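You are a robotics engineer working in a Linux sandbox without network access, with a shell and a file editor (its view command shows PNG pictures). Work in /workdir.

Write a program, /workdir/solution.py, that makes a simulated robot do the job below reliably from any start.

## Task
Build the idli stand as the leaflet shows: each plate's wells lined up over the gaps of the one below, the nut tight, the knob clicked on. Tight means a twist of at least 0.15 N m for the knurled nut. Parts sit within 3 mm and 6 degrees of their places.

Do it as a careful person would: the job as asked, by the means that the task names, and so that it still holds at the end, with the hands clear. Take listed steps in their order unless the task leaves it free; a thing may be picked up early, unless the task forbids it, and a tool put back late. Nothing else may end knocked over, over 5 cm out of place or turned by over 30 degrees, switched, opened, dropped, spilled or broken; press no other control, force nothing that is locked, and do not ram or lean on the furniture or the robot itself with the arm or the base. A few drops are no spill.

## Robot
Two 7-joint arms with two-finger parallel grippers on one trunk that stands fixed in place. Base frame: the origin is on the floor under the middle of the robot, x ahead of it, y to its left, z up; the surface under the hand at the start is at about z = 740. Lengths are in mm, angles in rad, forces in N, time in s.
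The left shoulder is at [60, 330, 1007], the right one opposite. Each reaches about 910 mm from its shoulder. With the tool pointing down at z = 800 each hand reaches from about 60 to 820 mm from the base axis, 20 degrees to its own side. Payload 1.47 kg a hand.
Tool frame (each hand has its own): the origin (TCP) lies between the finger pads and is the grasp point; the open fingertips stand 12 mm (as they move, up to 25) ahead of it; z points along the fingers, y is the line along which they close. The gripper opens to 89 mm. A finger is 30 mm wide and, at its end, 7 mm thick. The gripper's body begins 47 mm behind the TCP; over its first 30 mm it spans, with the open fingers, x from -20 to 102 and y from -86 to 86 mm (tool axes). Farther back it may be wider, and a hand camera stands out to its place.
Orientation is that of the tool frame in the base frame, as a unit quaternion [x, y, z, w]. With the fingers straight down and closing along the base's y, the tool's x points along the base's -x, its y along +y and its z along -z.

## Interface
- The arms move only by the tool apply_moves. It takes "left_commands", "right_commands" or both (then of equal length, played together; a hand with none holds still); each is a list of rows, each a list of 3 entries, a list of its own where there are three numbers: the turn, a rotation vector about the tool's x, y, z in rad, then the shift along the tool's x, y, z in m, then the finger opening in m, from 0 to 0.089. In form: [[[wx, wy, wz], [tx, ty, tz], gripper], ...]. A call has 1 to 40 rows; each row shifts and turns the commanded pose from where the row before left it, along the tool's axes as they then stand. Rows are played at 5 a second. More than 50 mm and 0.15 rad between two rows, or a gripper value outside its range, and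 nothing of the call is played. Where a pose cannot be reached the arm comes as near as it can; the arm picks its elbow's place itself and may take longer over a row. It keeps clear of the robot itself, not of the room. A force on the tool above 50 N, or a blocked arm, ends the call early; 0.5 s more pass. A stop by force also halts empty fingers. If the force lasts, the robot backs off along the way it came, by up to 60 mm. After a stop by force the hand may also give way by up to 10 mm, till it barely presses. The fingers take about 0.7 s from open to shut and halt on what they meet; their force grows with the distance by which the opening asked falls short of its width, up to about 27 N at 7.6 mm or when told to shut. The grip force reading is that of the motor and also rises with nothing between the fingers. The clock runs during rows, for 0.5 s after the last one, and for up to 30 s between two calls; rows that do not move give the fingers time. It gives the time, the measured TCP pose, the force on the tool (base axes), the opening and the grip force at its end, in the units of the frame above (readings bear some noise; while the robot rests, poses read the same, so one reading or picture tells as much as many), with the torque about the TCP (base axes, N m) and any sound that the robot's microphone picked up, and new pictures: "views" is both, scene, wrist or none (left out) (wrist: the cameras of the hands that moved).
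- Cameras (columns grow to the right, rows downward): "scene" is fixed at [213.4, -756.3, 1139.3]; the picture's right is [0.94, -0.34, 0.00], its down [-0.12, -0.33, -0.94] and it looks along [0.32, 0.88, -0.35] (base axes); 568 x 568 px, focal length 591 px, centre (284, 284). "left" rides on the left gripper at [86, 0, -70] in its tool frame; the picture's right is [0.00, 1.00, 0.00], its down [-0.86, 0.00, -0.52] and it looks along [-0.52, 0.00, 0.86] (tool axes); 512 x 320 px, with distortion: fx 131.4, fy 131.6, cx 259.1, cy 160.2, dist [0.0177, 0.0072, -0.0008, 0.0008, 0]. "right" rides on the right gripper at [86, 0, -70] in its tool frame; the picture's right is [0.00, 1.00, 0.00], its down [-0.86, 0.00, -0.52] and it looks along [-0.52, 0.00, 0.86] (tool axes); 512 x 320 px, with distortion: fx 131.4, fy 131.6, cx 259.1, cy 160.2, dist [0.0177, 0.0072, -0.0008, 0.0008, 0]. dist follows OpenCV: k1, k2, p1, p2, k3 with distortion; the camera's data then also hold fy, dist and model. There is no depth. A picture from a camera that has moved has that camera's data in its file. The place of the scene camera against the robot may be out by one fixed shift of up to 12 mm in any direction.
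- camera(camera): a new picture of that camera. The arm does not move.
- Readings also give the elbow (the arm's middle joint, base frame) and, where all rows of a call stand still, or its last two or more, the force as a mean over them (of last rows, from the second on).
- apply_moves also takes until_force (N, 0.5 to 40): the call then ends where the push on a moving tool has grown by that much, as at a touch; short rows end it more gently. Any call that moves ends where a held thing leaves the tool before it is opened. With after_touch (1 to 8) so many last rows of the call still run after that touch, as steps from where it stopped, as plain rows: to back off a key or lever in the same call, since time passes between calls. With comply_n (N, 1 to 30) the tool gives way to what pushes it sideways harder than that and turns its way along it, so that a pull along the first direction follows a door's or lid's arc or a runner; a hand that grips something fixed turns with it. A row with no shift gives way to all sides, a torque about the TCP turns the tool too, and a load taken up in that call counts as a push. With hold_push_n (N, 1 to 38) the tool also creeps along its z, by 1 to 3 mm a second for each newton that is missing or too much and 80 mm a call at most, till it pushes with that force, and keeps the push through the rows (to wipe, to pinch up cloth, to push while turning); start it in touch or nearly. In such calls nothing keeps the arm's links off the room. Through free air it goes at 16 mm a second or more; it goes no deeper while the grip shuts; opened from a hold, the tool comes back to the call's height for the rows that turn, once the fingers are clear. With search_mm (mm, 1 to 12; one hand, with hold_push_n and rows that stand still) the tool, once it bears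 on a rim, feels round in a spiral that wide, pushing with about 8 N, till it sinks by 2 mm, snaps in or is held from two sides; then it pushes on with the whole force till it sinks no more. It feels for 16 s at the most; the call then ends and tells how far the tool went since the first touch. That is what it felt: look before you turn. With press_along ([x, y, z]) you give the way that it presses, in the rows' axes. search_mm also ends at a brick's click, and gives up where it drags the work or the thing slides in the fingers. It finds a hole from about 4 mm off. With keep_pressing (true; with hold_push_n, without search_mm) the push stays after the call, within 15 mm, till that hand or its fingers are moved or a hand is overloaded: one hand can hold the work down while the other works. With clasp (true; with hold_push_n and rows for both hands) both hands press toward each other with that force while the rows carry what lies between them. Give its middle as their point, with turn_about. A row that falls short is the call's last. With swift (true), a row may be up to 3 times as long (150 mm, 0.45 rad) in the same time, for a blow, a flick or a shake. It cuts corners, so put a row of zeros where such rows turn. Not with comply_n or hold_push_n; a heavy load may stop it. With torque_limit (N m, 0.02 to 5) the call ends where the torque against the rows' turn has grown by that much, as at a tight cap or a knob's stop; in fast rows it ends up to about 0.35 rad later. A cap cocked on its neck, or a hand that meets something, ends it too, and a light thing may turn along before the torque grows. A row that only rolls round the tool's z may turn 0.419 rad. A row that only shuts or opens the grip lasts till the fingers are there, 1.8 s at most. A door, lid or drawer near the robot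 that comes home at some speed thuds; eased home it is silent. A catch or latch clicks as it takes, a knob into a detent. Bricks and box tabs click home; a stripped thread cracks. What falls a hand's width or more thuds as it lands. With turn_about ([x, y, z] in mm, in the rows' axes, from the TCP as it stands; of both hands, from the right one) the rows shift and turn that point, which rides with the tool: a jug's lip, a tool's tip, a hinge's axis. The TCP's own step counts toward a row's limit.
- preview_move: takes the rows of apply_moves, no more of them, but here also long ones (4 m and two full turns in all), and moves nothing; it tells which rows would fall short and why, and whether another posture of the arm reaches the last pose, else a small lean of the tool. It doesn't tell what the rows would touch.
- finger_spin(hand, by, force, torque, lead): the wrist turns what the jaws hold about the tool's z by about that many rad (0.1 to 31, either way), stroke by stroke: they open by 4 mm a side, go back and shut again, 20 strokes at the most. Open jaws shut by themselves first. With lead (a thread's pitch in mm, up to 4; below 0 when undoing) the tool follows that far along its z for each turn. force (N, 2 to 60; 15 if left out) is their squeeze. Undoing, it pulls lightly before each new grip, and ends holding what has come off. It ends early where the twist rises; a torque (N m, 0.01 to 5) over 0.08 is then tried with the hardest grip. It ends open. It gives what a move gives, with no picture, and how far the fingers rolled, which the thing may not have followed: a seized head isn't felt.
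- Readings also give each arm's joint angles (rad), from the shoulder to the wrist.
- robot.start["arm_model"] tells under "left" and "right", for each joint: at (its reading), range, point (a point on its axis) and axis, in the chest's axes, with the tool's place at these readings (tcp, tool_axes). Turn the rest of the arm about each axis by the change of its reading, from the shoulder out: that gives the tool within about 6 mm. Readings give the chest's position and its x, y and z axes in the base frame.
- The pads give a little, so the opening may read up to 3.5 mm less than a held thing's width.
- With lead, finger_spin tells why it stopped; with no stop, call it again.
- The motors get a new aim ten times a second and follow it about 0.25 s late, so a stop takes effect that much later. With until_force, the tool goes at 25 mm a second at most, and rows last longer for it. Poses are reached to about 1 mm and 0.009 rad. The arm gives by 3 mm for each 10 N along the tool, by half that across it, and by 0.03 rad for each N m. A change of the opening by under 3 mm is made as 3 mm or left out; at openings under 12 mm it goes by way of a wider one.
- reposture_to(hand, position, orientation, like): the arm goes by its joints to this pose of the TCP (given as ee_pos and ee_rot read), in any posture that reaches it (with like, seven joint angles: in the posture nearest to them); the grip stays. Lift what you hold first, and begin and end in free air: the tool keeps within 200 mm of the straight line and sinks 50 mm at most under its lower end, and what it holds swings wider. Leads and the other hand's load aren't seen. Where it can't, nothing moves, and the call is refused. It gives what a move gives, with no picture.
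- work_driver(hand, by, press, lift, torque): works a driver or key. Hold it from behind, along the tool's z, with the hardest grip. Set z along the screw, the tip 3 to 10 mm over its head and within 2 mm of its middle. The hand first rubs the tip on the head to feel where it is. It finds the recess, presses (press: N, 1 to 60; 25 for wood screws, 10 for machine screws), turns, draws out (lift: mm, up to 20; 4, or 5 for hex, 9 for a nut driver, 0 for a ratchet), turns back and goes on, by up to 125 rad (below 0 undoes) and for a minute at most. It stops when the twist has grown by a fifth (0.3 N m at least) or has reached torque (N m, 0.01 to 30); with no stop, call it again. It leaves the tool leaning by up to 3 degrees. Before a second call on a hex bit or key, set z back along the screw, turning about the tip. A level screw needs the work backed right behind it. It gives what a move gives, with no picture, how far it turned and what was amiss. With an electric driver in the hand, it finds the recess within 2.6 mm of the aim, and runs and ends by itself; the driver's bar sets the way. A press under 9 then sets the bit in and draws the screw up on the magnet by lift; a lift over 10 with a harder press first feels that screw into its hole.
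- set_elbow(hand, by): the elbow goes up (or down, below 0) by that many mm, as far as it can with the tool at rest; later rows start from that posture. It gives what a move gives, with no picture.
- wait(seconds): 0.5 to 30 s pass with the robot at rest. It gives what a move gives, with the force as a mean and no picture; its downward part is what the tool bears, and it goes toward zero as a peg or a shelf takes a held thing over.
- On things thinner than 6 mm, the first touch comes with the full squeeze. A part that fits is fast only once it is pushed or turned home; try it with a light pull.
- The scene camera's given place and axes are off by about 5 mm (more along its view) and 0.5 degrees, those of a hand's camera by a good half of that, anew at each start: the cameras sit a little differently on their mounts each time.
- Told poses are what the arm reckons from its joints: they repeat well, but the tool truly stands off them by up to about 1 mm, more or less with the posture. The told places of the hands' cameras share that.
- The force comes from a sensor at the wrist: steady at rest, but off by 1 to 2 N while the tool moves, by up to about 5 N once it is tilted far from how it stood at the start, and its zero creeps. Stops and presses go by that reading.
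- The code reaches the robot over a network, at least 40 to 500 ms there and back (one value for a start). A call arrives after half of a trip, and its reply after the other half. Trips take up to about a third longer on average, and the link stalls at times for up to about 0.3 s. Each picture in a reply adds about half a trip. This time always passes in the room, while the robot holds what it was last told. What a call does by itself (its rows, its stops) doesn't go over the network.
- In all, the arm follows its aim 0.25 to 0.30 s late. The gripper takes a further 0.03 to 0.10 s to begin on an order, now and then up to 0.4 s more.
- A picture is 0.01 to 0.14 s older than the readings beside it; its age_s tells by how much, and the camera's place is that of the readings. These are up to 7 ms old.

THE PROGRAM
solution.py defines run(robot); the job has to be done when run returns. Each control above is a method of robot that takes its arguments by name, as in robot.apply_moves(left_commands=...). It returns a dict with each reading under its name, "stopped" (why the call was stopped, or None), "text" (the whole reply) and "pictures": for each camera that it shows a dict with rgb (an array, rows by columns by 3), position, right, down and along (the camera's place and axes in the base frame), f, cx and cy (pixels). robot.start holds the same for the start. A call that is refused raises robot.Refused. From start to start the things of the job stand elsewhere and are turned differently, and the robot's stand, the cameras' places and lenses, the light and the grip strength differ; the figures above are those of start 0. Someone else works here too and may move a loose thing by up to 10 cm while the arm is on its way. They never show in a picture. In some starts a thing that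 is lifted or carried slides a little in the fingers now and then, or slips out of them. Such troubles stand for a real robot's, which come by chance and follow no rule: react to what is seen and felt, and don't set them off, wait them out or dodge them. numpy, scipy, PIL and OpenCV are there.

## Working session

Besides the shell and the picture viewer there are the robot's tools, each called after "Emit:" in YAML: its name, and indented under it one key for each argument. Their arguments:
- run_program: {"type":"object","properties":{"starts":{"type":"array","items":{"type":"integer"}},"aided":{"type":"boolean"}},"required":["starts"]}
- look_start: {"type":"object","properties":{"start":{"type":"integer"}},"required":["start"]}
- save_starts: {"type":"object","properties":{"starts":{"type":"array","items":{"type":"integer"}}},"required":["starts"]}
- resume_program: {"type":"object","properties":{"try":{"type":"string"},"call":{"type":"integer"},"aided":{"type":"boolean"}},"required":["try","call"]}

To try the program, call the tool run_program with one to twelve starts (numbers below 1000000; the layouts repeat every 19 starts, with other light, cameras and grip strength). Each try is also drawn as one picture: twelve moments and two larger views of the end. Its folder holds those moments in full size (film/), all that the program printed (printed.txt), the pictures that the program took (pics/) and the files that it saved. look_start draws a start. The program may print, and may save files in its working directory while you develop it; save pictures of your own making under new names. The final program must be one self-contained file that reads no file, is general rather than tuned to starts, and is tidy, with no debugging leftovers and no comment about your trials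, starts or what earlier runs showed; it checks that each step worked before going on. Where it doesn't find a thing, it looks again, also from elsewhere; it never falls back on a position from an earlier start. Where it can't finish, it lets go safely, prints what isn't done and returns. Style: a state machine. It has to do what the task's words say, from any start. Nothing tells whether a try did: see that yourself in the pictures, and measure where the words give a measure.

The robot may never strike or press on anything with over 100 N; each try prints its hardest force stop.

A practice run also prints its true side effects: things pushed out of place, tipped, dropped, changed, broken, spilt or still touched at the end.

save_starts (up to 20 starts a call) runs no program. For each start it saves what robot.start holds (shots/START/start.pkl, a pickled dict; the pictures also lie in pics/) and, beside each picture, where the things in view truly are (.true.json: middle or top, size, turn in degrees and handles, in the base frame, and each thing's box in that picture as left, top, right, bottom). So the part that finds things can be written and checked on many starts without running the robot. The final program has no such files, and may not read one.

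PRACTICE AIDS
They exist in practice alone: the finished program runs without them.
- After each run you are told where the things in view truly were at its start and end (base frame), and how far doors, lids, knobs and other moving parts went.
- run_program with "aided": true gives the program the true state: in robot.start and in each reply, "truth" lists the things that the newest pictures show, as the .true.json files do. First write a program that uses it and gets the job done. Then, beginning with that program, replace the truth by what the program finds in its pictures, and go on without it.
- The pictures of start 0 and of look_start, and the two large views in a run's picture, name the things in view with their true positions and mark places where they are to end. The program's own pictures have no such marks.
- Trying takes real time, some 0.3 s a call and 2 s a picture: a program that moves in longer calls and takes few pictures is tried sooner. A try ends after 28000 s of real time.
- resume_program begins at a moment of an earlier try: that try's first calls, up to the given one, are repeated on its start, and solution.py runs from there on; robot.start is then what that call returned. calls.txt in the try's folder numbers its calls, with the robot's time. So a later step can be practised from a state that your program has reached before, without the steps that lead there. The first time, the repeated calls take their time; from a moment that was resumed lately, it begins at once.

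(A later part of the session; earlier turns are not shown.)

```bash
cd /workdir/dev; sed -n 361,690p m4_plan.py
```

```text
    """A flat spot for a small part on its side that is taken from any side, and left to turn in the fingers."""
    exact = False

    @property
    def width(self):
        return np.hypot(self.kind.width, self.kind.length)

    def grasps(self, part, cramped):
        return grasps(Part(self.kind, self.frame(part, np.eye(4))), False, True)

    def frame(self, part, planned):
        return placed(planned, np.append(part.middle[:2], part.lowest))


class RimGoal(Goal):
    """A flat spot for a disc that is taken by its rim, and laid there with its hub up."""
    lift = 135.0
    exact = False
    width = RIM_WIDTH

    def grasps(self, part, cramped):
        return pinches(part)

    def ready(self, grasp, hold):
        normal = (grasp @ hold)[:3, 2]
        return moved(grasp, 22 * unit(np.cross(normal, np.cross(normal, grasp[:3, 2]))))

    def settled(self, hold):
        rim = hold @ shift(0, 0, self.kind.rim_z)
        outward = self.kind.radius * unit(np.cross(rim[:3, 2], np.cross(rim[:3, 2], UP)))
        flat = swing(rim[:3, 2], np.sign(rim[:3, 2] * [0, 1, 0]))
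        return shift(*(rim[:3, 3] + outward) * [1, 0, 1]) @ flat @ shift(*-rim[:3, 3] - outward) @ hold

    def tools(self, frame, hold):
        tool = at_rim(self.kind, 35 * DEG, 5, 0) @ turn("z", np.pi * (hold[1, 2] < 0))
        return shift(*self.position + 12 * UP) @ turn("z", self.yaws) @ tool


@dataclass
class Pick:
    """A plan to take a part."""
    arm: Arm
    part: Part
    hold: np.ndarray        # the part's frame in the tool's axes
    grasp: np.ndarray
    skew: float
    postures: tuple         # at the start and at the end of the way down
    goal: Goal
    cost: float

    @property
    def by_rim(self):
        return isinstance(self.goal, RimGoal)


@dataclass
class Carry:
    """A plan to bring a held part to a goal."""
    cost: float
    keys: list
    way_down: list


class Planner:
    """Chooses grasps, postures and paths that stay in reach and clear of things."""

    def __init__(self, world, arms):
        self.world, self.arms = world, arms
        self.columns = {arm: (*arm.model.shoulder[:2], 90, arm.model.shoulder[2] + 90) for arm in arms}

    def room(self, poses, balls, pillars):
        """The least gap between things and balls that ride on the tool, for each path."""
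        points = apply(np.array(poses), balls[:, :3])
        return self.world.clearance(points, balls[:, 3], [*pillars, *self.columns.values()]).min(-1)

    def floor_cost(self, tool, balls):
        points = apply(tool, balls[:, :3])
        under = points[..., 2] - balls[:, 3] - self.world.ground.at(self.world.ground.floor, points)
        return crowding(under, np.where(balls[:, 3] < 10, 2, 10)).max()

    def efforts(self, arm, starts, paths):
        """What it costs an arm to follow tool paths from postures, and the postures in which it ends."""
        track, miss = arm.model.follow(np.array(starts), np.array(paths))
        strain, links = arm.model.strain(track), arm.model.link_balls(track)
        pillars = self.world.stand_pillars() + [column for other, column in self.columns.items() if other is not arm]
        gap = np.minimum(self.world.clearance(links, 65, pillars), links[..., 2].min(-1) - 830)
        given = np.maximum(arm.model.strain(np.array(starts)) - 0.9, 0)
        costs = strain.max(1) - given + 0.3 * strain.mean(1) + crowding(gap.min(1), 25)
        return np.where((miss < 0.004) & (costs < 1.4), costs, np.inf), track[:, -1]

    def postures(self, arm, path):
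        """The ways for an arm to follow a path: (cost, first posture, last posture)."""
        ends = arm.model.postures(path[-1], 3)
        if not ends:
            return []
        keys = [path[-1], *path[::-1]]
        back = between(keys, [int(apart(a, b)[0] / 90) + 1 for a, b in zip(keys, keys[1:])])
        return [way for way in zip(*self.efforts(arm, ends, [back] * len(ends)), ends) if way[0] < np.inf]

    def placings(self, arm, part, frame, hold, goal, known):
        """The tool poses in which a held part can end at a goal: (pose, cost of crowding, ways down)."""
        found = []
        for tool in goal.tools(frame, hold):
            key = (arm.side, *np.rint(tool[:3, :3] * 50).flat, *np.rint(tool[:3, 3]))
            if key not in known:
                path, balls = goal.way_down(tool), gripper_balls(goal.width + PLAY / 2)
                cost = (self.floor_cost(tool, balls) + crowding(self.room(path, balls, self.world.pillars(but=part)), 8)
                        + crowding(self.room(path, balls, self.world.stand_pillars()), 2 if goal.on_rod else 15))
                known[key] = cost, self.postures(arm, [tool @ BACK_OFF] + path) if cost < 1 else []
            if known[key][1]:
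                found.append((tool, *known[key]))
        return found

    def hazard(self, part, points):
        """How bad a fall from each of some points would be: high, on to other things or by the table's edge."""
        gap = self.world.floor_gap(part, points)
        brink = self.world.front_x + 70 * (not part.kind.hang) - points[..., 0]
        return (0.3 + np.clip(1 - gap / 30, 0, 2) + np.clip(brink / 30, 0, 3)) * (points[..., 2] - TABLE_Z) / 100

    def tracks(self, part, start, goal):
        """The safest level lines for a part's middle: (risk, bend, end).  For the rod they end beside the stand."""
        stand, near = np.append(self.world.stand[:2, 3], start[2]), part.kind.radius + PLATE.radius + 12
        ends = [np.append(goal.position[:2], start[2])]
        if goal.on_rod:
            ends = stand + np.vstack([ring(near + more, 0, 16) for more in (4, 45, 90)])
        found = []
        for end in ends:
            aside, high = unit(np.cross(UP, end - start)), (ROD_TOP + HOVER - start[2]) * UP
            onward = [end + high, stand + high] if goal.on_rod else [end, end]
            lines = np.array([between([start, start, (start + end) / 2 + bend * aside, end, *onward], [1, 6, 6, 2, 6])
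                              for bend in (0, 60, -60, 130, -130, 210, -210)])
            lengths = np.linalg.norm(np.diff(lines, axis=1), axis=2)
            risks = (self.hazard(part, (lines[:, 1:] + lines[:, :-1]) / 2) * lengths).sum(1) / 1500
            passing = np.linalg.norm(lines[:, :13] - stand, axis=2).min(1)
            risks[passing < min(near, np.linalg.norm(start - stand) - 2)] = np.inf
            found += [(risks[i], lines[i, 6], end) for i in np.argsort(risks)[:1 if goal.on_rod else 4]]
        return sorted((track for track in found if track[0] < np.inf), key=lambda track: track[0])[:12]

    def carry(self, arm, q, part, tool, hold, goal, known):
        """The best way to a goal for a part that is held in this posture and pose, or None."""
        kind, pillars = part.kind, self.world.pillars(but=part) + self.world.stand_pillars()
        middle = hold @ shift(0, 0, kind.length / 2)
        rim = apply(hold, ring(kind.radius - 10, (kind.length - kind.hang) / 2, 16))
        balls = np.vstack([gripper_balls(goal.width), np.column_stack([rim, np.full(16, 18 if kind is KNOB else 12)])])
        placings = sorted(self.placings(arm, part, tool @ hold, hold, goal, known), key=lambda placing: (
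            placing[1] + min(cost + 0.15 * np.abs(first - q).max() for cost, first, _ in placing[2])))[:8]
        for higher in (0, 45):
            start, plans = moved(tool @ middle, higher * UP), []
            for (risk, bend, foot), (last, cost, _) in product(self.tracks(part, start[:3, 3], goal), placings):
                way, end = goal.way_down(last), last @ middle
                frames = [start, placed(blend(start, end, 2)[0], bend), placed(end, foot),
                          placed(end, np.append(foot[:2], (way[0] @ middle)[2, 3]))]
                keys = list(frames @ np.linalg.inv(middle))
                plans.append(Carry(risk + cost + 0.05 * apart(tool, last)[1] + apart(keys[-1], way[0])[0] / 600, keys, way))
            if not plans:
                continue
            paths = np.array([between([tool, *plan.keys, *plan.way_down, plan.way_down[-1] @ BACK_OFF],
                                      [1, 5, 5, 3, 3, 1, 2, 1]) for plan in plans])
            spare = min(12, max(self.room([tool], balls, pillars), 1))
            costs = (np.array([plan.cost for plan in plans]) + self.efforts(arm, [q] * len(paths), paths)[0]
                     + 2 * crowding(self.room(paths[:, 1:17], balls, pillars), spare))
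            if costs.min() < TOO_COSTLY - 1:
                return replace(plans[costs.argmin()], cost=costs.min())
        return None

    def grasp_cost(self, arm, part, goal, grasp, hold, skew):
        """What a grasp costs for coming near the table or the things round the part."""
        balls, loose = gripper_balls(goal.width + PLAY), self.world.pillars(but=part)
        cost = sum(0.7 * (np.cos(facing_of(grasp) - facing) ** 2 > 0.7) for facing in part.blocked)
        if not part.kind.hang and 0 < tilt_of(part.pose) < 30 * DEG and not self.world.is_stray(part):
            loose.append((*(part.middle - 14 * unit(part.pose[:3, 2] * [1, 1, 0]))[:2], 7, part.lowest + 9))
        ready = goal.ready(grasp, hold)
        keys = way_in(ready, skew, arm.model.shoulder)
        path = np.concatenate([*np.linspace(keys[:-1], keys[1:], 9), [ready, grasp]])
        spare = np.clip(self.world.distance_of(part) - PLATE.radius - part.kind.radius - 15, 2, 20)
        return (cost + self.floor_cost(path[-2:], balls) + crowding(self.room(path, balls, loose), 5)
                + crowding(self.room(path, balls, self.world.stand_pillars()), spare))

    def picks(self, arm, part, goal, known):
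        """The better ways for this arm to take a part, each with a guess at the cost of placing it."""
        found, bound = [], TOO_COSTLY
        for frame, tool, style in goal.grasps(part, self.world.distance_of(part) < part.kind.radius + 110):
            grasp, hold = frame @ tool, np.linalg.inv(tool)
            cost, skew = min((style + self.grasp_cost(arm, part, goal, grasp, hold, skew) + abs(skew) / 400, skew)
                             for skew in (0, 40, -40))
            if cost > bound:
                continue
            path = way_in(goal.ready(grasp, hold), skew, arm.model.shoulder) + [grasp]
            for effort, *postures in self.postures(arm, path):
                guess = min((crowded + more + 0.15 * np.abs(first - postures[1]).max()
                             for _, crowded, ways in self.placings(arm, part, frame, hold, goal, known)
                             for more, first, _ in ways), default=np.inf)
                if cost + effort + guess < bound:
                    found.append((guess, Pick(arm, part, hold, grasp, skew, postures, goal, cost + effort)))
                    bound = min(bound, cost + effort + guess + 0.5)
        return found

    def rod_goal(self, kind):
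        world = self.world
        yaws = FACINGS
        if kind is PLATE and world.stack:
            yaws = yaw_of(world.stand) + (np.arange(3) + 0.5) * WELL_PITCH
        return Goal(kind, world.stand[:3, 3] + world.rest_z(kind) * UP, yaws, True)

    def home_goal(self, part, sort):
        """The place where a part lies or lay, moved clear of the stack."""
        world = self.world
        place = part.middle + world.outward(part) * max(part.kind.radius + PLATE.radius + 6 - world.distance_of(part), 0)
        floor = world.ground.at(world.ground.floor, place + ring(0.7 * part.kind.radius, 0, 8)).max()
        return sort(part.kind, np.append(place[:2], floor), FACINGS, False)

    def spot_goals(self, part, sort):
        """The free spots, those nearest to the robot's middle first, and last the part's own."""
        goals = [sort(part.kind, spot, FACINGS, False) for spot in sorted(self.world.spots, key=lambda spot: np.hypot(*spot[:2]))]
        things = [(x, y, radius, np.inf) for x, y, radius, _ in self.world.pillars(but=part) + self.world.stand_pillars()]
        return [goal for goal in goals + [self.home_goal(part, sort)]
                if self.world.clearance(goal.position[None], max(part.kind.radius + 2, 40), things) > -6]

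    def best_pick(self, parts, goal, busy):
        """The best way for either arm to take one of these parts to a goal, or None."""
        known, guesses, best = {}, [], (np.inf, None)
        for part in parts:
            risk = min((track[0] for track in self.tracks(part, part.middle + goal.lift * UP, goal)), default=1.0)
            for arm in self.arms:
                if np.linalg.norm(part.middle - arm.model.shoulder) < 950:
                    dislike = part.doubt + 0.1 * (arm is not busy) + 0.3 * tilt_of(part.pose)
                    guesses += [(pick.cost + guess + risk + dislike, dislike, pick)
                                for guess, pick in self.picks(arm, part, goal, known)]
        for n, (guess, dislike, pick) in enumerate(sorted(guesses, key=lambda entry: entry[0])[:30]):
            if guess > best[0] or n > 5 and guess > best[0] - 0.3:
                break
            lifted = moved(pick.grasp, self.world.way_out(pick.part) + goal.lift * UP)
            carry = self.carry(pick.arm, pick.postures[1], pick.part, lifted, goal.settled(pick.hold), goal, known)
            if carry and pick.cost + carry.cost + dislike < best[0]:
                best = pick.cost + carry.cost + dislike, replace(pick, cost=pick.cost + carry.cost)
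        return best[1]

    def handy_yaws(self, part, goal, busy):
        """The yaws in which a part on its side is best laid on a spot, to go from there to the rod."""
        yaws, costs, place = FACINGS[::3], [], self.world.parts.index(part)
        for yaw in yaws:
            pose = placed(turn("z", yaw) @ turn("y", np.pi / 2), goal.position + part.kind.radius * UP)
            self.world.parts[place] = part.put(pose)
            pick = self.best_pick([self.world.parts[place]], self.rod_goal(part.kind), busy)
            costs.append(pick.cost if pick else np.inf)
        self.world.parts[place] = part
        return yaws[np.array(costs) < min(min(costs) + 0.3, TOO_COSTLY)]

    def choose(self, kind, busy):
        """How to go on with a part of this kind; one that has fallen by the stand is taken first."""
        parts = [part for part in self.world.parts if part.kind is kind]
        strays = [part for part in parts if self.world.is_stray(part) and part.doubt < 1]
        return self.choose_among(strays, busy) or self.choose_among([part for part in parts if part not in strays], busy)

    def choose_among(self, parts, busy):
        """The way to take one of some parts: straight to the rod, or first to a handier spot."""
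        best = self.best_pick(parts, self.rod_goal(parts[0].kind), busy) if parts else None
        if best and best.cost < 1.9:
            return best
        for exact, part in product((True, False), sorted(parts, key=lambda part: part.doubt)):
            if not exact and (best or not (part.kind.hang or part.lying)):
                continue
            if part.kind.hang:
                sort = Goal if exact else RimGoal
            else:
                sort = SideGoal if part.overturned else Goal if exact else LooseGoal
            for goal in self.spot_goals(part, sort):
                if np.linalg.norm(goal.position - part.middle) > 30 or part.lying or part.overturned:
                    first = self.best_pick([part], goal, busy)
                    if first and (sort is SideGoal or exact and part.lying):
                        handy = self.best_pick([part], replace(goal, yaws=self.handy_yaws(part, goal, busy)), busy)
                        first = handy or (first if sort is SideGoal else None)
                    if first and (not best or first.cost + 0.5 < best.cost):
                        return first
        return best

    def easiest(self, paths, kind, busy):
        """Of some paths for an open hand to the part on top of the stack, the easiest: (arm, first posture, path)."""
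        balls, options = gripper_balls(kind.width + PLAY), []
        for arm, path in product(self.arms, paths):
            cost = crowding(self.room(path, balls, self.world.pillars()), 20) + 0.1 * (arm is not busy)
            options += [(cost + effort + 0.05 * abs(q[6]), arm, q, path) for effort, q, _ in self.postures(arm, path)]
        if not options:
            raise Trouble(f"no arm reaches the {kind.name} on the stand")
        return min(options, key=lambda option: option[0])[1:]

    def lookout(self, arm, view, direction):
        """The posture in which a camera on one side of the stand sees most of what lies round it, or None."""
        stand = self.world.stand[:3, 3]
        eye, round_it = stand + 150 * heading(direction) + 1070 * UP, stand + np.vstack([ring(far, 780, 12) for far in (50, 130)])
        tools = [placed(hand_pose(facing, lean * DEG) @ MOUNT, eye) @ np.linalg.inv(MOUNT)
                 for facing, lean in product(FACINGS[::2], (-15, 5, 25, 40))]
        shares = [sample(view.open, view.project(apply(view.tool @ np.linalg.inv(tool), round_it))[None]).mean() for tool in tools]
        options = [(0.3 * arm.model.strain(q) + 0.03 * np.abs(q - arm.joints).max() - share, q)
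                   for tool, share in zip(tools, shares) if share > 0.6 and self.room([tool], gripper_balls(89), []) > 30
                   for q in arm.model.postures(tool, 2)]
        return min(options, key=lambda option: option[0], default=(0, None))[1]

    def retreat(self, arm):
        """The poses that take an empty hand out from among the things, up to travelling height."""
        start, ways = arm.aim, []
        inward = unit((arm.model.shoulder - start[:3, 3]) * [1, 1, 0])
        for back, pull, share in product((40, 0), (0, 70, 160), (0, 0.5, 1)):
            out = start @ shift(0, 0, -back)
            top = swing(out[:3, 2], unit((1 - share) * out[:3, 2] - share * UP)) @ out
            top = placed(top, np.append((out[:3, 3] + pull * inward)[:2], max(ROD_TOP + 85, out[2, 3])))
            ways.append((0.2 * (not back) + pull / 2000 + 0.05 * share, [out, moved(out, 25 * UP), top]))
        paths = np.array([between([start, *keys], [2, 1, 8]) for _, keys in ways])
        gaps = self.room(paths[:, 2:], gripper_balls(arm.opening), self.world.pillars() + self.world.stand_pillars())
        efforts = np.minimum(self.efforts(arm, [arm.joints] * len(ways), paths)[0], 2)
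        return ways[np.argmin([cost for cost, _ in ways] + efforts + 2 * crowding(gaps, 12))][1]

    def routes(self, arm, q):
        """Lists of postures that lead an empty hand to one in free air, the roomiest first."""
        model, start = arm.model, arm.joints
        pillars, middle, rated = self.world.pillars() + self.world.stand_pillars(), (start + q) / 2, []
        for via in (middle, middle - [0, 0.25, 0, 0, 0, 0, 0], middle - [0, 0.5, 0, 0.3, 0, 0, 0],
                    np.array([middle[0], -0.4, middle[2], 1.9, 0, 1.5, middle[6]])):
            line = np.vstack([np.linspace(start, via, 14), np.linspace(via, q, 14)])
            tool = model.frames(line)[1]
            gap = min(self.room(tool[1:], gripper_balls(arm.opening), pillars),
                      tool[:, 2, 3].min() - min(870, tool[0, 2, 3] - 10),
                      self.world.clearance(model.link_balls(line), 65, pillars).min())
            rated.append((min(gap, 25), [q] if via is middle else [via, q]))
        return [route for gap, route in sorted(rated, key=lambda pair: -pair[0]) if gap > 0]
```

```bash
cd /workdir/dev; cat m5_job.py m6_run.py
```

```text
# --------------------------------------------------------------------------------------- job

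# Where each hand looks down from: x, y from the table's middle to its own side, turn of its facing, lean.
TABLE_MIDDLE_Y = 85.0
STATIONS = (((550, 190, 25, -15), (550, 390, 35, -20), (400, 300, 35, -25)),
            ((480, 110, 30, -20), (640, 330, 25, -15), (450, 470, 35, -25), (330, 220, 35, -25)),
            ((600, 250, 25, -10), (560, 500, 35, -15), (330, 400, 35, -25), (420, 130, 30, -25), (500, -200, 10, 0)))

# Where the rod is felt for, along the hand's facing and across it; the camera is least sure along it.
PROBES = sorted(((along, across) for along in np.arange(-4, 5) * 1.3 for across in (-1.3, 0, 1.3)
                 if abs(along) < 3 or not across), key=lambda probe: np.hypot(probe[0], 1.6 * probe[1]))

THREAD_PITCH = 1.25
TIGHT = 0.20                # N m; the nut is turned till the wrist feels this, well over what is asked
SURE = 0.42                 # the least share of an outline that a picture must show
MOST_SETBACKS = 12          # troubles and puttings-down, for one part


class State(Enum):
    SURVEY = auto()
    CHOOSE = auto()
    APPROACH = auto()
    GRASP = auto()
    PINCH = auto()
    CARRY = auto()
    THREAD = auto()
    SEAT = auto()
    REGRIP = auto()
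    CLICK = auto()
    RELEASE = auto()
    SCREW = auto()
    TIGHTEN = auto()
    TAKE_BACK = auto()
    SET_DOWN = auto()
    SLIDE = auto()
    RECOVER = auto()
    FINISH = auto()


class Job:
    """The state machine.  Each state is a method that does one step, checks it and names the next state."""

    def __init__(self, robot):
        self.robot, self.world = robot, World()
        self.arms = [Arm(robot, side) for side in SIDES]
        self.planner = Planner(self.world, self.arms)
        self.state, self.arm = State.SURVEY, self.arms[0]
        self.pick = self.hold = self.free_force = self.failed = None
        self.progress = self.surveys = self.setbacks = self.misses = 0

    def run(self):
        while self.state is not State.FINISH and self.setbacks < MOST_SETBACKS:
            try:
                self.state = getattr(self, self.state.name.lower())()
            except (Trouble, self.robot.Refused) as trouble:
                print(f"{self.state.name.lower()}: {trouble}")
                self.setbacks, self.failed, self.state = self.setbacks + 1, self.state, State.RECOVER
        self.finish()

    def again(self, state, most, trouble):
        """Goes back to a state for another try, unless there have been too many."""
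        self.misses += 1
        if self.misses > most:
            raise Trouble(trouble)
        return state

    @property
    def kind(self):
        return self.pick.part.kind

    @property
    def held(self):
        """The pose of the part in the hand."""
        return self.arm.pose @ self.hold

    @property
    def on_rod(self):
        """Whether the part that is or just was in the hand stands over the rod's axis."""
        return self.hold is not None and np.linalg.norm((self.held - self.world.stand)[:2, 3]) < 8

    @property
    def side_force(self):
        return (self.arm.read("wrist_force") - self.free_force) * [1, 1, 0]

    # ---- moves that several states share

    def travel(self, arm, q):
        """Takes an empty hand up from among the things and through free air to a posture."""
        if arm.aim[2, 3] < ROD_TOP + 70:
            out, *rest = self.planner.retreat(arm)
            arm.play(arm.steps([out], 12))
            arm.play(arm.steps(rest, 25) + rest[-1:])
            arm.aim = arm.pose
        for route in self.planner.routes(arm, q):
            try:
                for posture in route:
                    arm.reposture(posture)
                return
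            except self.robot.Refused:
                continue
        raise Trouble(f"the {arm.side} arm finds no free way")

    def park(self, arm):
        if not arm.parked:
            out = SIDES[arm.side]
            postures = arm.model.postures(shift(380, out * 480, 1050) @ hand_pose(out * 30 * DEG, 0), 3)
            self.travel(arm, min(postures, key=lambda q: arm.model.strain(q) + 0.1 * np.abs(q - arm.joints).max()))
            arm.parked = True

    def take_turn(self, arm, q):
        """Parks the other arm and brings this one to a posture."""
        for other in self.arms:
            if other is not arm:
                self.park(other)
        self.arm = arm
        self.travel(arm, q)

    def give_way(self):
        """Backs out of a grasp that something has blocked, to try another."""
        pick = self.pick
        pick.part.blocked.append(facing_of(pick.grasp))
        ready = pick.goal.ready(pick.grasp, pick.hold)
        self.arm.move(moved(ready, max(self.arm.pose[2, 3] - ready[2, 3], 0) * UP), moved(ready, 25 * UP), stride=8)
        return self.again(State.CHOOSE, 5, f"something is in the way of the {self.kind.name}")

    def lift(self):
        """Lifts the part in the shut fingers, out from the stack if it lay there; gives a view of it."""
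        arm, pick, part, world = self.arm, self.pick, self.pick.part, self.world
        self.hold = pick.goal.settled(np.linalg.inv(arm.pose) @ pick.grasp @ pick.hold)
        world.parts.remove(part)
        if part.kind.hang and tilt_of(part.pose) < 2.5 * DEG and not world.is_stray(part):
            world.spots.append(np.append(part.middle[:2], part.lowest))
        start, out = arm.aim, world.way_out(part)
        if not self.on_rod:
            arm.move(moved(start, 4 * UP), moved(start, out + 10 * UP), stride=4)
        elif not self.draw_off():
            raise Trouble(f"the {part.kind.name} is fast on the rod")
        self.misses = 0
        return arm.look(moved(start, out + pick.goal.lift * UP), stride=15)

    def draw_off(self):
        """Draws the held part up off the rod, with too little force to lift the stand; tells whether it came."""
        start, way = self.arm.aim, ROD_TOP + 8 - self.held[2, 3]
        if way > 0 and self.arm.feel(moved(start, way * UP), 2.5 + 0.3 * len(self.world.stack), 2):
            self.arm.move(start, stride=2)
            return False
        return True

    def abandon(self):
        """Lowers what the hand holds till it rests on whatever is below, and lets go."""
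        if self.arm.load:
            self.arm.feel(moved(self.arm.aim, (TABLE_Z - self.arm.aim[2, 3]) * UP), 3, 3)
        self.let_go()

    def let_go(self):
        self.hold = None
        if self.arm.gap == 0:
            self.arm.grip(min(max(self.arm.opening, self.pick.goal.width) + PLAY, 89))

    def check_hold(self, view):
        """Learns how the part lies in the fingers."""
        pose, _ = measure_held(self.kind, view.tool @ self.hold, view)
        self.hold = np.linalg.inv(view.tool) @ pose

    def tool_for(self, position, yaw=None):
        """The tool's pose that holds the part level at a position."""
        frame = levelled(self.arm.aim @ self.hold)
        if yaw is not None:
            frame = turn("z", wrap(yaw - yaw_of(frame), WELL_PITCH)) @ frame
        return placed(frame, position) @ np.linalg.inv(self.hold)

    def wanted_yaw(self):
        """For a plate, the yaw that puts its wells over the gaps of the one below."""
        return yaw_of(self.world.stand) + WELL_PITCH / 2 if self.kind is PLATE and self.world.stack else None

    def feel_down(self, z, force, stride):
        """Lowers the held part's origin toward a height; tells whether something stopped it."""
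        drop = self.held[2, 3] - z
        return drop > 0 and self.arm.feel(moved(self.arm.aim, -drop * UP), force, stride)

    def bring_over(self, goals):
        """Carries the part to the start of its way down to the first goal that it can reach; gives that way."""
        arm = self.arm
        for goal in goals:
            carry = self.planner.carry(arm, arm.joints, self.pick.part, arm.aim, self.hold, goal, {})
            if carry:
                arm.move(*carry.keys, stride=22)
                return carry.way_down
        raise Trouble(f"the {self.kind.name} cannot be brought to its place as it is held")

    def reach_top(self, paths):
        """Brings an open hand to the second pose of one of some paths to the stack's top; gives the third."""
        world = self.world
        arm, q, path = self.planner.easiest(paths, world.stack[-1], self.arm)
        self.take_turn(arm, q)
        arm.gap = world.stack[-1].width + PLAY
        stand, shown = world.measure_stand(world.stand, [arm.look(), arm.look(path[1])], 3)
        if shown < SURE - 0.1:
            raise Trouble("the stand is not where it was seen")
        error, world.stand = (stand - world.stand)[:3, 3], stand
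        return moved(path[2], error)

    # ---- states

    def survey(self):
        """Looks over the table with both hands, from other places each time, and round the stand if that is known."""
        views, first = [], self.world.ground is None
        for arm in self.arms:
            own, out = [arm.view()] if first and arm.reply is self.robot.start else [], SIDES[arm.side]
            for x, y, facing, lean in STATIONS[self.surveys % len(STATIONS)]:
                position = np.array([x, TABLE_MIDDLE_Y + out * y, TRAVEL_Z])
                tool = hand_pose(bearing(position - arm.model.shoulder) + out * facing * DEG, lean * DEG)
                postures = arm.model.postures(placed(tool, position), 4)
                if postures:
                    self.take_turn(arm, min(postures, key=lambda q: np.abs(q - arm.joints).max()))
                    own.append(arm.look())
            for direction in (145, 100, 55) if own and self.world.stand is not None else ():
                q = self.planner.lookout(arm, own[-1], out * direction * DEG)
                if q is not None:
                    self.take_turn(arm, q)
                    own.append(arm.look())
            if arm.mount is MOUNT:
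                arm.mount = calibrate(own)
            for view in own:
                view.pose = view.tool @ arm.mount
            views += own
        self.surveys, self.failed = self.surveys + 1, None
        self.world.update(views)
        if self.world.stand is None or self.world.leaflet is None and not self.world.stack and self.surveys < len(STATIONS):
            raise Trouble("the stand or the leaflet is not to be seen")
        return State.CHOOSE

    def choose(self):
        """Settles on the next part, the arm and the grasp."""
        stack = self.world.stack
        if len(stack) + self.world.nut_tight > self.progress:
            self.progress, self.setbacks, self.surveys = len(stack) + self.world.nut_tight, 0, 0
        if NUT in stack and not self.world.nut_tight:
            return State.SCREW
        if len(stack) == len(STEPS):
            return State.FINISH
        pick = self.planner.choose(STEPS[len(stack)], self.arm)
        if pick is None:
            raise Trouble(f"no {STEPS[len(stack)].name} is in sight and in reach")
        self.pick = pick
        return State.APPROACH

    def approach(self):
        """Comes down over the part and measures it in three pictures."""
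        pick = self.pick
        arm, part, goal = pick.arm, pick.part, pick.goal
        planned = self.planner.grasp_cost(arm, part, goal, pick.grasp, pick.hold, pick.skew)
        self.take_turn(arm, pick.postures[0])
        arm.gap = goal.width + PLAY
        entry, first, second, _ = way_in(goal.ready(pick.grasp, pick.hold), pick.skew, arm.model.shoulder)
        views = [arm.look(entry, first), arm.look(second)]
        self.world.measure_neighbours(part, views)
        for last in (False, True):
            pose, shown = self.world.measure_part(part, views)
            if shown.mean() < SURE or shown[-1] < min(SURE, shown[0] - 0.15):
                part.doubt += 0.3
                raise Trouble(f"the {part.kind.name} is not where it was seen")
            part.pose, part.measured = pose, True
            grasp = goal.frame(part, pick.grasp @ pick.hold) @ np.linalg.inv(pick.hold)
            distance, angle = apart(grasp, pick.grasp)
            if (distance > 20 or angle > 12 * DEG
                    or self.planner.grasp_cost(arm, part, goal, grasp, pick.hold, pick.skew) > planned + 0.7):
                return self.again(State.CHOOSE, 5, f"the {part.kind.name} lies awkwardly")
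            pick.grasp = grasp
            if not last:
                views.append(arm.look(way_in(goal.ready(grasp, pick.hold), pick.skew, arm.model.shoulder)[-1]))
        return State.PINCH if pick.by_rim else State.GRASP

    def grasp(self):
        """Feels its way down, shuts the fingers and lifts the part."""
        arm, pick = self.arm, self.pick
        if arm.feel(pick.goal.ready(pick.grasp, pick.hold), 4, 3.5) or arm.feel(pick.grasp, 3, 1.5):
            if apart(arm.pose, pick.grasp)[0] > 3.3:
                return self.give_way()
            arm.move(moved(arm.aim, UP))
        if pick.goal.exact:
            arm.take(self.kind)
            self.check_hold(self.lift())
        else:
            arm.grip(0)
            arm.take(replace(self.kind, width=np.clip(arm.opening, self.kind.length - 1, pick.goal.width)))
            self.lift()
        return State.CARRY if pick.goal.on_rod else State.SET_DOWN

    def pinch(self):
        """Slides the lower finger under the rim of a disc, shuts the fingers and lifts it."""
        arm, pick = self.arm, self.pick
        ready = pick.goal.ready(pick.grasp, pick.hold)
        arm.feel(moved(ready, -2 * UP), 1.5, 1.0)
        if arm.pose[2, 3] < ready[2, 3] + 3:
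            arm.move(moved(arm.aim, 0.7 * UP))
            arm.feel(moved(arm.aim, 1.15 * (pick.grasp - ready)[:3, 3]), 8, 1.5)
        if apart(arm.pose, pick.grasp)[0] > 7:
            return self.give_way()
        arm.grip(0)
        view = self.lift()
        if fit(RIM, Part(self.kind, self.held).rim, [view], [4, 4, 2, 0.08, 0.08, 0])[1][0] < SURE:
            raise Trouble(f"the fingers missed the {self.kind.name}")
        arm.load = replace(self.kind, width=arm.opening)
        return State.SET_DOWN

    def carry(self):
        """Brings the part over the stand, and measures the hold and the rod; on a second try, from aside too."""
        arm, world = self.arm, self.world
        goal = self.planner.rod_goal(self.kind)
        if self.on_rod:
            way = goal.way_down(self.tool_for(goal.position))
            views = [arm.look(way[0], moved(way[0], 60 * sideways(way[0])))]
        else:
            self.bring_over([goal])
            self.check_hold(arm.look())
            views, way = [], goal.way_down(self.tool_for(goal.position))
        views.append(arm.look(way[0]))
        self.free_force, arm.heard = arm.read("wrist_force"), ""
        self.check_hold(views[-1])
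        for view in views:
            outline = [ring(self.kind.radius + 1.5, z, 24) for z in (-self.kind.hang * (self.kind is HOOD), self.kind.length)]
            view.hide(apply(view.tool @ self.hold, np.vstack(outline + [ring(self.kind.radius - 12, -self.kind.hang, 24)])))
        stand, shown = world.measure_stand(world.stand, views, 3)
        if shown < SURE:
            raise Trouble("the stand is not where it was seen")
        world.stand = stand
        return State.THREAD

    def thread(self):
        """Feels for the rod's tip with the bore, by light touches."""
        arm = self.arm
        ahead, side = heading(facing_of(arm.aim)), sideways(arm.aim)
        seen = self.world.stand[:3, 3] + ROD_TOP * UP
        untried, tried = [(arm.rod_offset + along) * ahead + across * side for along, across in PROBES], []
        arm.move(self.tool_for(seen + max(self.held[2, 3] - ROD_TOP, 20) * UP, self.wanted_yaw()))
        while untried and len(tried) < (len(PROBES) if self.misses else 9):
            offset = untried.pop(0)
            if any(np.linalg.norm(offset - old) < 0.6 for old in tried):
                continue
            tried.append(offset)
            above = arm.home_in(self.tool_for(seen + offset + 4 * UP, self.wanted_yaw()))
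            self.free_force = arm.read("wrist_force")
            touched = arm.feel(moved(above, -11 * UP), 2.2, 0.6)
            if not touched or self.held[2, 3] < ROD_TOP - 5:
                arm.rod_offset = np.clip((arm.rod_offset + offset @ ahead) / 2, -1.5, 1.5)
                return State.SEAT
            if np.linalg.norm(self.side_force) > 0.6:
                untried.insert(0, (self.held[:3, 3] - seen) * [1, 1, 0] + 1.1 * unit(self.side_force))
            arm.move(moved(arm.aim, 5 * UP), stride=3)
        arm.move(moved(arm.aim, 15 * UP))
        return self.again(State.CARRY, 1, f"the {self.kind.name} does not find the rod")

    def seat(self):
        """Lowers the part along the rod till it rests, and checks its height and its turn."""
        arm, rest = self.arm, self.world.rest_z(self.kind)
        for n in range(10):
            stages = ((max(ROD_TOP - 36, rest + 6), 1.5), (rest + 6, 4.0), (rest - 5, 0.8))
            touched = any(self.feel_down(z, 3.5 + 0.25 * n, stride) for z, stride in stages)
            if self.kind is NUT and not touched and n:
                return State.TAKE_BACK
            if self.kind.hang or not touched:
                self.check_hold(arm.look())
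            wanted, height = self.wanted_yaw(), self.held[2, 3] - rest
            turned = wanted is not None and abs(wrap(wanted - yaw_of(self.held), WELL_PITCH)) > 2.5 * DEG
            if touched and abs(height) < (2.8 if self.kind.hang else 4.5) and not turned:
                return State.CLICK if self.kind is KNOB else State.RELEASE
            arm.move(self.tool_for(self.held[:3, 3] + 3 * UP, wanted), stride=2)
            if np.linalg.norm(self.side_force) > 0.7:
                arm.move(moved(arm.aim, np.clip(self.side_force, -1.5, 1.5) + 0.5 * unit(self.side_force)))
            if touched and height > 2.8:
                self.ease_down(5.5 + 0.4 * n, 1.3 + 0.1 * n)
        raise Trouble(f"the {self.kind.name} does not go down to its seat")

    def ease_down(self, depth, width):
        """Circles under a light push, so that a part that has caught on the rod slips on."""
        middle, turns = self.arm.aim, np.linspace(0, 1, 28)
        self.arm.play([moved(middle, width * np.sin(np.pi * t) * heading(8 * np.pi * t) - depth * min(6 * t, 1) * UP)
                       for t in turns])
        self.arm.move(moved(middle, min(self.arm.pose[2, 3] + 1 - middle[2, 3], 0) * UP), stride=2)

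    def regrip(self):
        """Feels whether a part that has left the fingers lies on the rod, and takes it again."""
        arm, rest, self.hold = self.arm, self.world.rest_z(self.kind), self.pick.hold
        tool = np.linalg.inv(self.hold)
        seat = placed(turn("z", facing_of(arm.aim) - facing_of(tool)), self.world.stand[:3, 3] + rest * UP) @ tool
        above, caught = max(arm.aim[2, 3] - seat[2, 3], 8), SHOULDER_Z - rest
        arm.move(moved(seat, above * UP), stride=10)
        for height in (caught, 0) if 0 < caught < above + 3 else (0,):
            arm.feel(moved(seat, height * UP), 3, 3)
            arm.grip(0)
            if arm.holds(self.kind):
                arm.load = self.kind
                if self.kind is NUT:
                    return State.RELEASE
                if self.kind is PLATE:
                    self.hold = np.linalg.inv(arm.pose) @ best_yaw(self.held, [arm.look()])
                arm.move(moved(arm.aim, 3 * UP), stride=2)
                return State.SEAT
            arm.grip(self.kind.width + PLAY)
        self.hold = None
        raise Trouble(f"the {self.kind.name} is not on the rod")

    def click(self):
        """Presses the knob till it is heard to snap; failing that, tries it with a pull."""
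        arm = self.arm
        rest = arm.aim
        for force in (24, 30, 36):
            if "snap" in arm.heard:
                break
            arm.feel(moved(rest, -1.6 * force * UP), force, 1.0)
            arm.play(arm.steps([rest], 4))
        if "snap" not in arm.heard:
            arm.play(arm.steps([moved(rest, 6 * UP)], 1.0) + [moved(rest, 6 * UP)] * 3)
            fast = arm.read("wrist_force")[2] - self.free_force[2] < -3
            arm.play(arm.steps([rest], 2))
            if not fast:
                raise Trouble("the knob does not click on")
        return State.RELEASE

    def release(self):
        """Lets go, backs off and checks the stack in a picture."""
        arm, world, wanted, hold = self.arm, self.world, self.wanted_yaw(), self.hold
        guess = turn("z", yaw_of(self.held) if self.kind is PLATE else yaw_of(world.stand))
        guess[:2, 3] = self.held[:2, 3]
        arm.grip(self.kind.width + PLAY)
        self.hold, world.stand = None, guess
        world.stack.append(self.kind)
        view = arm.look(arm.aim @ BACK_OFF, stride=12)
        stand, shown = world.measure_stand(guess, [view], 1.5)
        if self.kind is PLATE and shown > SURE:
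            if wanted is not None and abs(wrap(yaw_of(stand) - wanted, WELL_PITCH)) > 4 * DEG:
                world.stack.pop()
                world.stand, self.hold = placed(turn("z", wanted - WELL_PITCH / 2), guess[:3, 3]), hold
                return self.again(State.REGRIP, 3, "the plate keeps turning out of line")
            world.stand = placed(stand, guess[:3, 3])
        self.misses = 0
        if shown < SURE - 0.1:
            raise Trouble("the stack does not look as it should")
        return State.CHOOSE

    def screw(self):
        """Takes the nut from straight above and runs it down the thread."""
        world, reach = self.world, finger_reach(NUT.width)
        inward = -unit(world.stand[:3, 3])
        tools = shift(*world.stand[:2, 3], THREAD_START_Z + 3 + reach) @ hand_pose(FACINGS, 0)
        tool = self.reach_top([[moved(tool, 75 * UP + 80 * inward), moved(tool, 24 * UP + 12 * inward), tool] for tool in tools])
        arm = self.arm
        if arm.feel(arm.home_in(moved(tool, 16 * UP)) @ shift(0, 0, 16), 4, 2.5):
            raise Trouble("something is in the way of the nut")
        for _ in range(5):
            arm.spin(by=15, force=15, torque=0.18, lead=THREAD_PITCH)
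            if arm.reply["stopped"] or arm.pose[2, 3] - reach < world.seat_z - NUT.length + 0.5:
                return State.TIGHTEN
        raise Trouble("the nut does not come down")

    def tighten(self):
        """Turns the nut on in small steps, pressing down so that the stand does not turn with it."""
        arm, world = self.arm, self.world
        height = world.seat_z - NUT.length + 3 + finger_reach(NUT.width)
        start = placed(arm.aim, np.append(arm.aim[:2, 3], height))
        start = start @ turn("z", min(1.4 - arm.model.roll * arm.joints[6], 0))
        twists = [0.0, 0.0]
        for push in (3, 4, 5, 6, 8, 8, 8):
            arm.move(start)
            free = arm.read("moment")[2]
            arm.take(NUT)
            for angle in np.arange(1, 10) * 0.12:
                turned = start @ turn("z", angle)
                if not arm.play([turned @ shift(0, 0, min(push + 5 * angle, 9))] * 4):
                    break
                twists.append(arm.read("moment")[2] - free)
                world.nut_tight = min(twists[-2:]) > TIGHT
                if world.nut_tight:
                    break
            arm.play([turned])
            arm.grip(NUT.width + PLAY)
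            if world.nut_tight:
                return State.CHOOSE
        return State.TAKE_BACK

    def take_back(self):
        """Leaves a nut that does not take the thread loose on the rod, to be turned over."""
        world = self.world
        world.stack = list(STEPS[:STEPS.index(NUT)])
        if self.arm.load:
            self.feel_down(world.seat_z - 2, 3.5, 0.8)
        self.let_go()
        world.parts.append(Part(NUT, world.stand @ shift(0, 0, world.seat_z), measured=True, top=-UP))
        self.setbacks += 1
        return State.CHOOSE

    def set_down(self):
        """Puts the part in the hand on a free spot, from where it can be taken better."""
        arm, part, world = self.arm, self.pick.part, self.world
        goal, planner = self.pick.goal, self.planner
        goals = [goal] * (not goal.on_rod) + planner.spot_goals(part, type(goal))
        if type(goal) is Goal and not part.kind.hang:
            goals += planner.spot_goals(part, SideGoal)
        way = self.bring_over(goals + [planner.home_goal(part, type(goal))])
        arm.move(way[0], stride=20)
        early = arm.feel(way[1], 5, 5)
        if self.pick.by_rim:
            arm.load = None
            arm.feel(way[-1], 8, 4)
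        else:
            arm.feel(moved(way[-1], -12 * UP), 2.5, 1.5)
            world.parts.append(part.put(self.held, goal.exact))
        self.let_go()
        self.setbacks += 1
        return State.SURVEY if self.failed or early or self.pick.by_rim else State.CHOOSE

    def slide(self):
        """Takes the top disc by its hub and draws the stand a little aside, to free a part from under the rims."""
        world, top, offset = self.world, self.world.stack[-1], self.world.way_aside()
        grip, hub = fingers(top, LEAN, 23, 0), shift(0, 0, world.seat_z - top.length)
        tools = world.stand @ hub @ turn("z", FACINGS) @ grip
        tool = self.reach_top([[placed(back, np.append(back[:2, 3], ROD_TOP + 85)), back, tool, moved(tool, offset)]
                               for tool, back in zip(tools, tools @ BACK_OFF)])
        arm, part, self.free_force = self.arm, Part(top, world.stand @ hub), self.arm.read("wrist_force")
        if arm.feel(tool, 4, 2.5) and apart(arm.pose, tool)[0] > 3:
            raise Trouble(f"something is in the way of the top {top.name}")
        arm.take(top)
        world.stack.pop()
        world.stand = world.stand @ turn("z", -WELL_PITCH / 2)
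        self.pick = Pick(arm, part, np.linalg.inv(grip), tool, 0, (), self.planner.rod_goal(top), 0)
        self.hold = np.linalg.inv(tool) @ part.pose
        try:
            arm.feel(moved(arm.aim, offset), 8, 1.5)
        finally:
            world.stand = placed(world.stand, self.held[:3, 3] * [1, 1, 0])
        arm.move(moved(arm.pose, 3 * UP), stride=2)
        return State.SEAT

    def recover(self):
        """After a trouble: finds a part on the rod again, or frees the hand and looks anew."""
        arm, on_rod = self.arm, self.on_rod
        self.misses = 0
        if arm.load and self.hold is not None and self.failed is not State.SET_DOWN:
            if on_rod and not self.draw_off():
                return State.RELEASE if self.kind is NUT else State.SEAT
            if on_rod:
                arm.move(moved(arm.aim, max(ROD_TOP + HOVER - self.held[2, 3], 0) * UP), stride=8)
            return State.SET_DOWN
        if self.failed in (State.APPROACH, State.GRASP, State.PINCH) and self.hold is None:
            self.pick.part.blocked.append(facing_of(self.pick.grasp))
        self.abandon()
        if self.failed is State.CHOOSE and self.world.way_aside() is not None:
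            return State.SLIDE
        return State.REGRIP if on_rod else State.SURVEY

    def finish(self):
        """Lets go, takes the hands away and tells what is not done."""
        steps = [self.set_down] if self.arm.load and self.hold is not None and not self.on_rod else []
        steps += [self.abandon, self.let_go] + [partial(self.park, arm) for arm in sorted(self.arms, key=lambda arm: arm is not self.arm)]
        for step in steps:
            try:
                step()
            except (Trouble, self.robot.Refused) as trouble:
                print(f"finish: {trouble}")
        missing = [f"{kind.name} (step {n})" for n, kind in enumerate(STEPS, 1) if n > len(self.world.stack)]
        if NUT in self.world.stack and not self.world.nut_tight:
            missing.insert(0, "tightening the nut")
        print("Not done: " + ", ".join(missing) if missing else "The idli stand is built.")


def run(robot):
    Job(robot).run()
```

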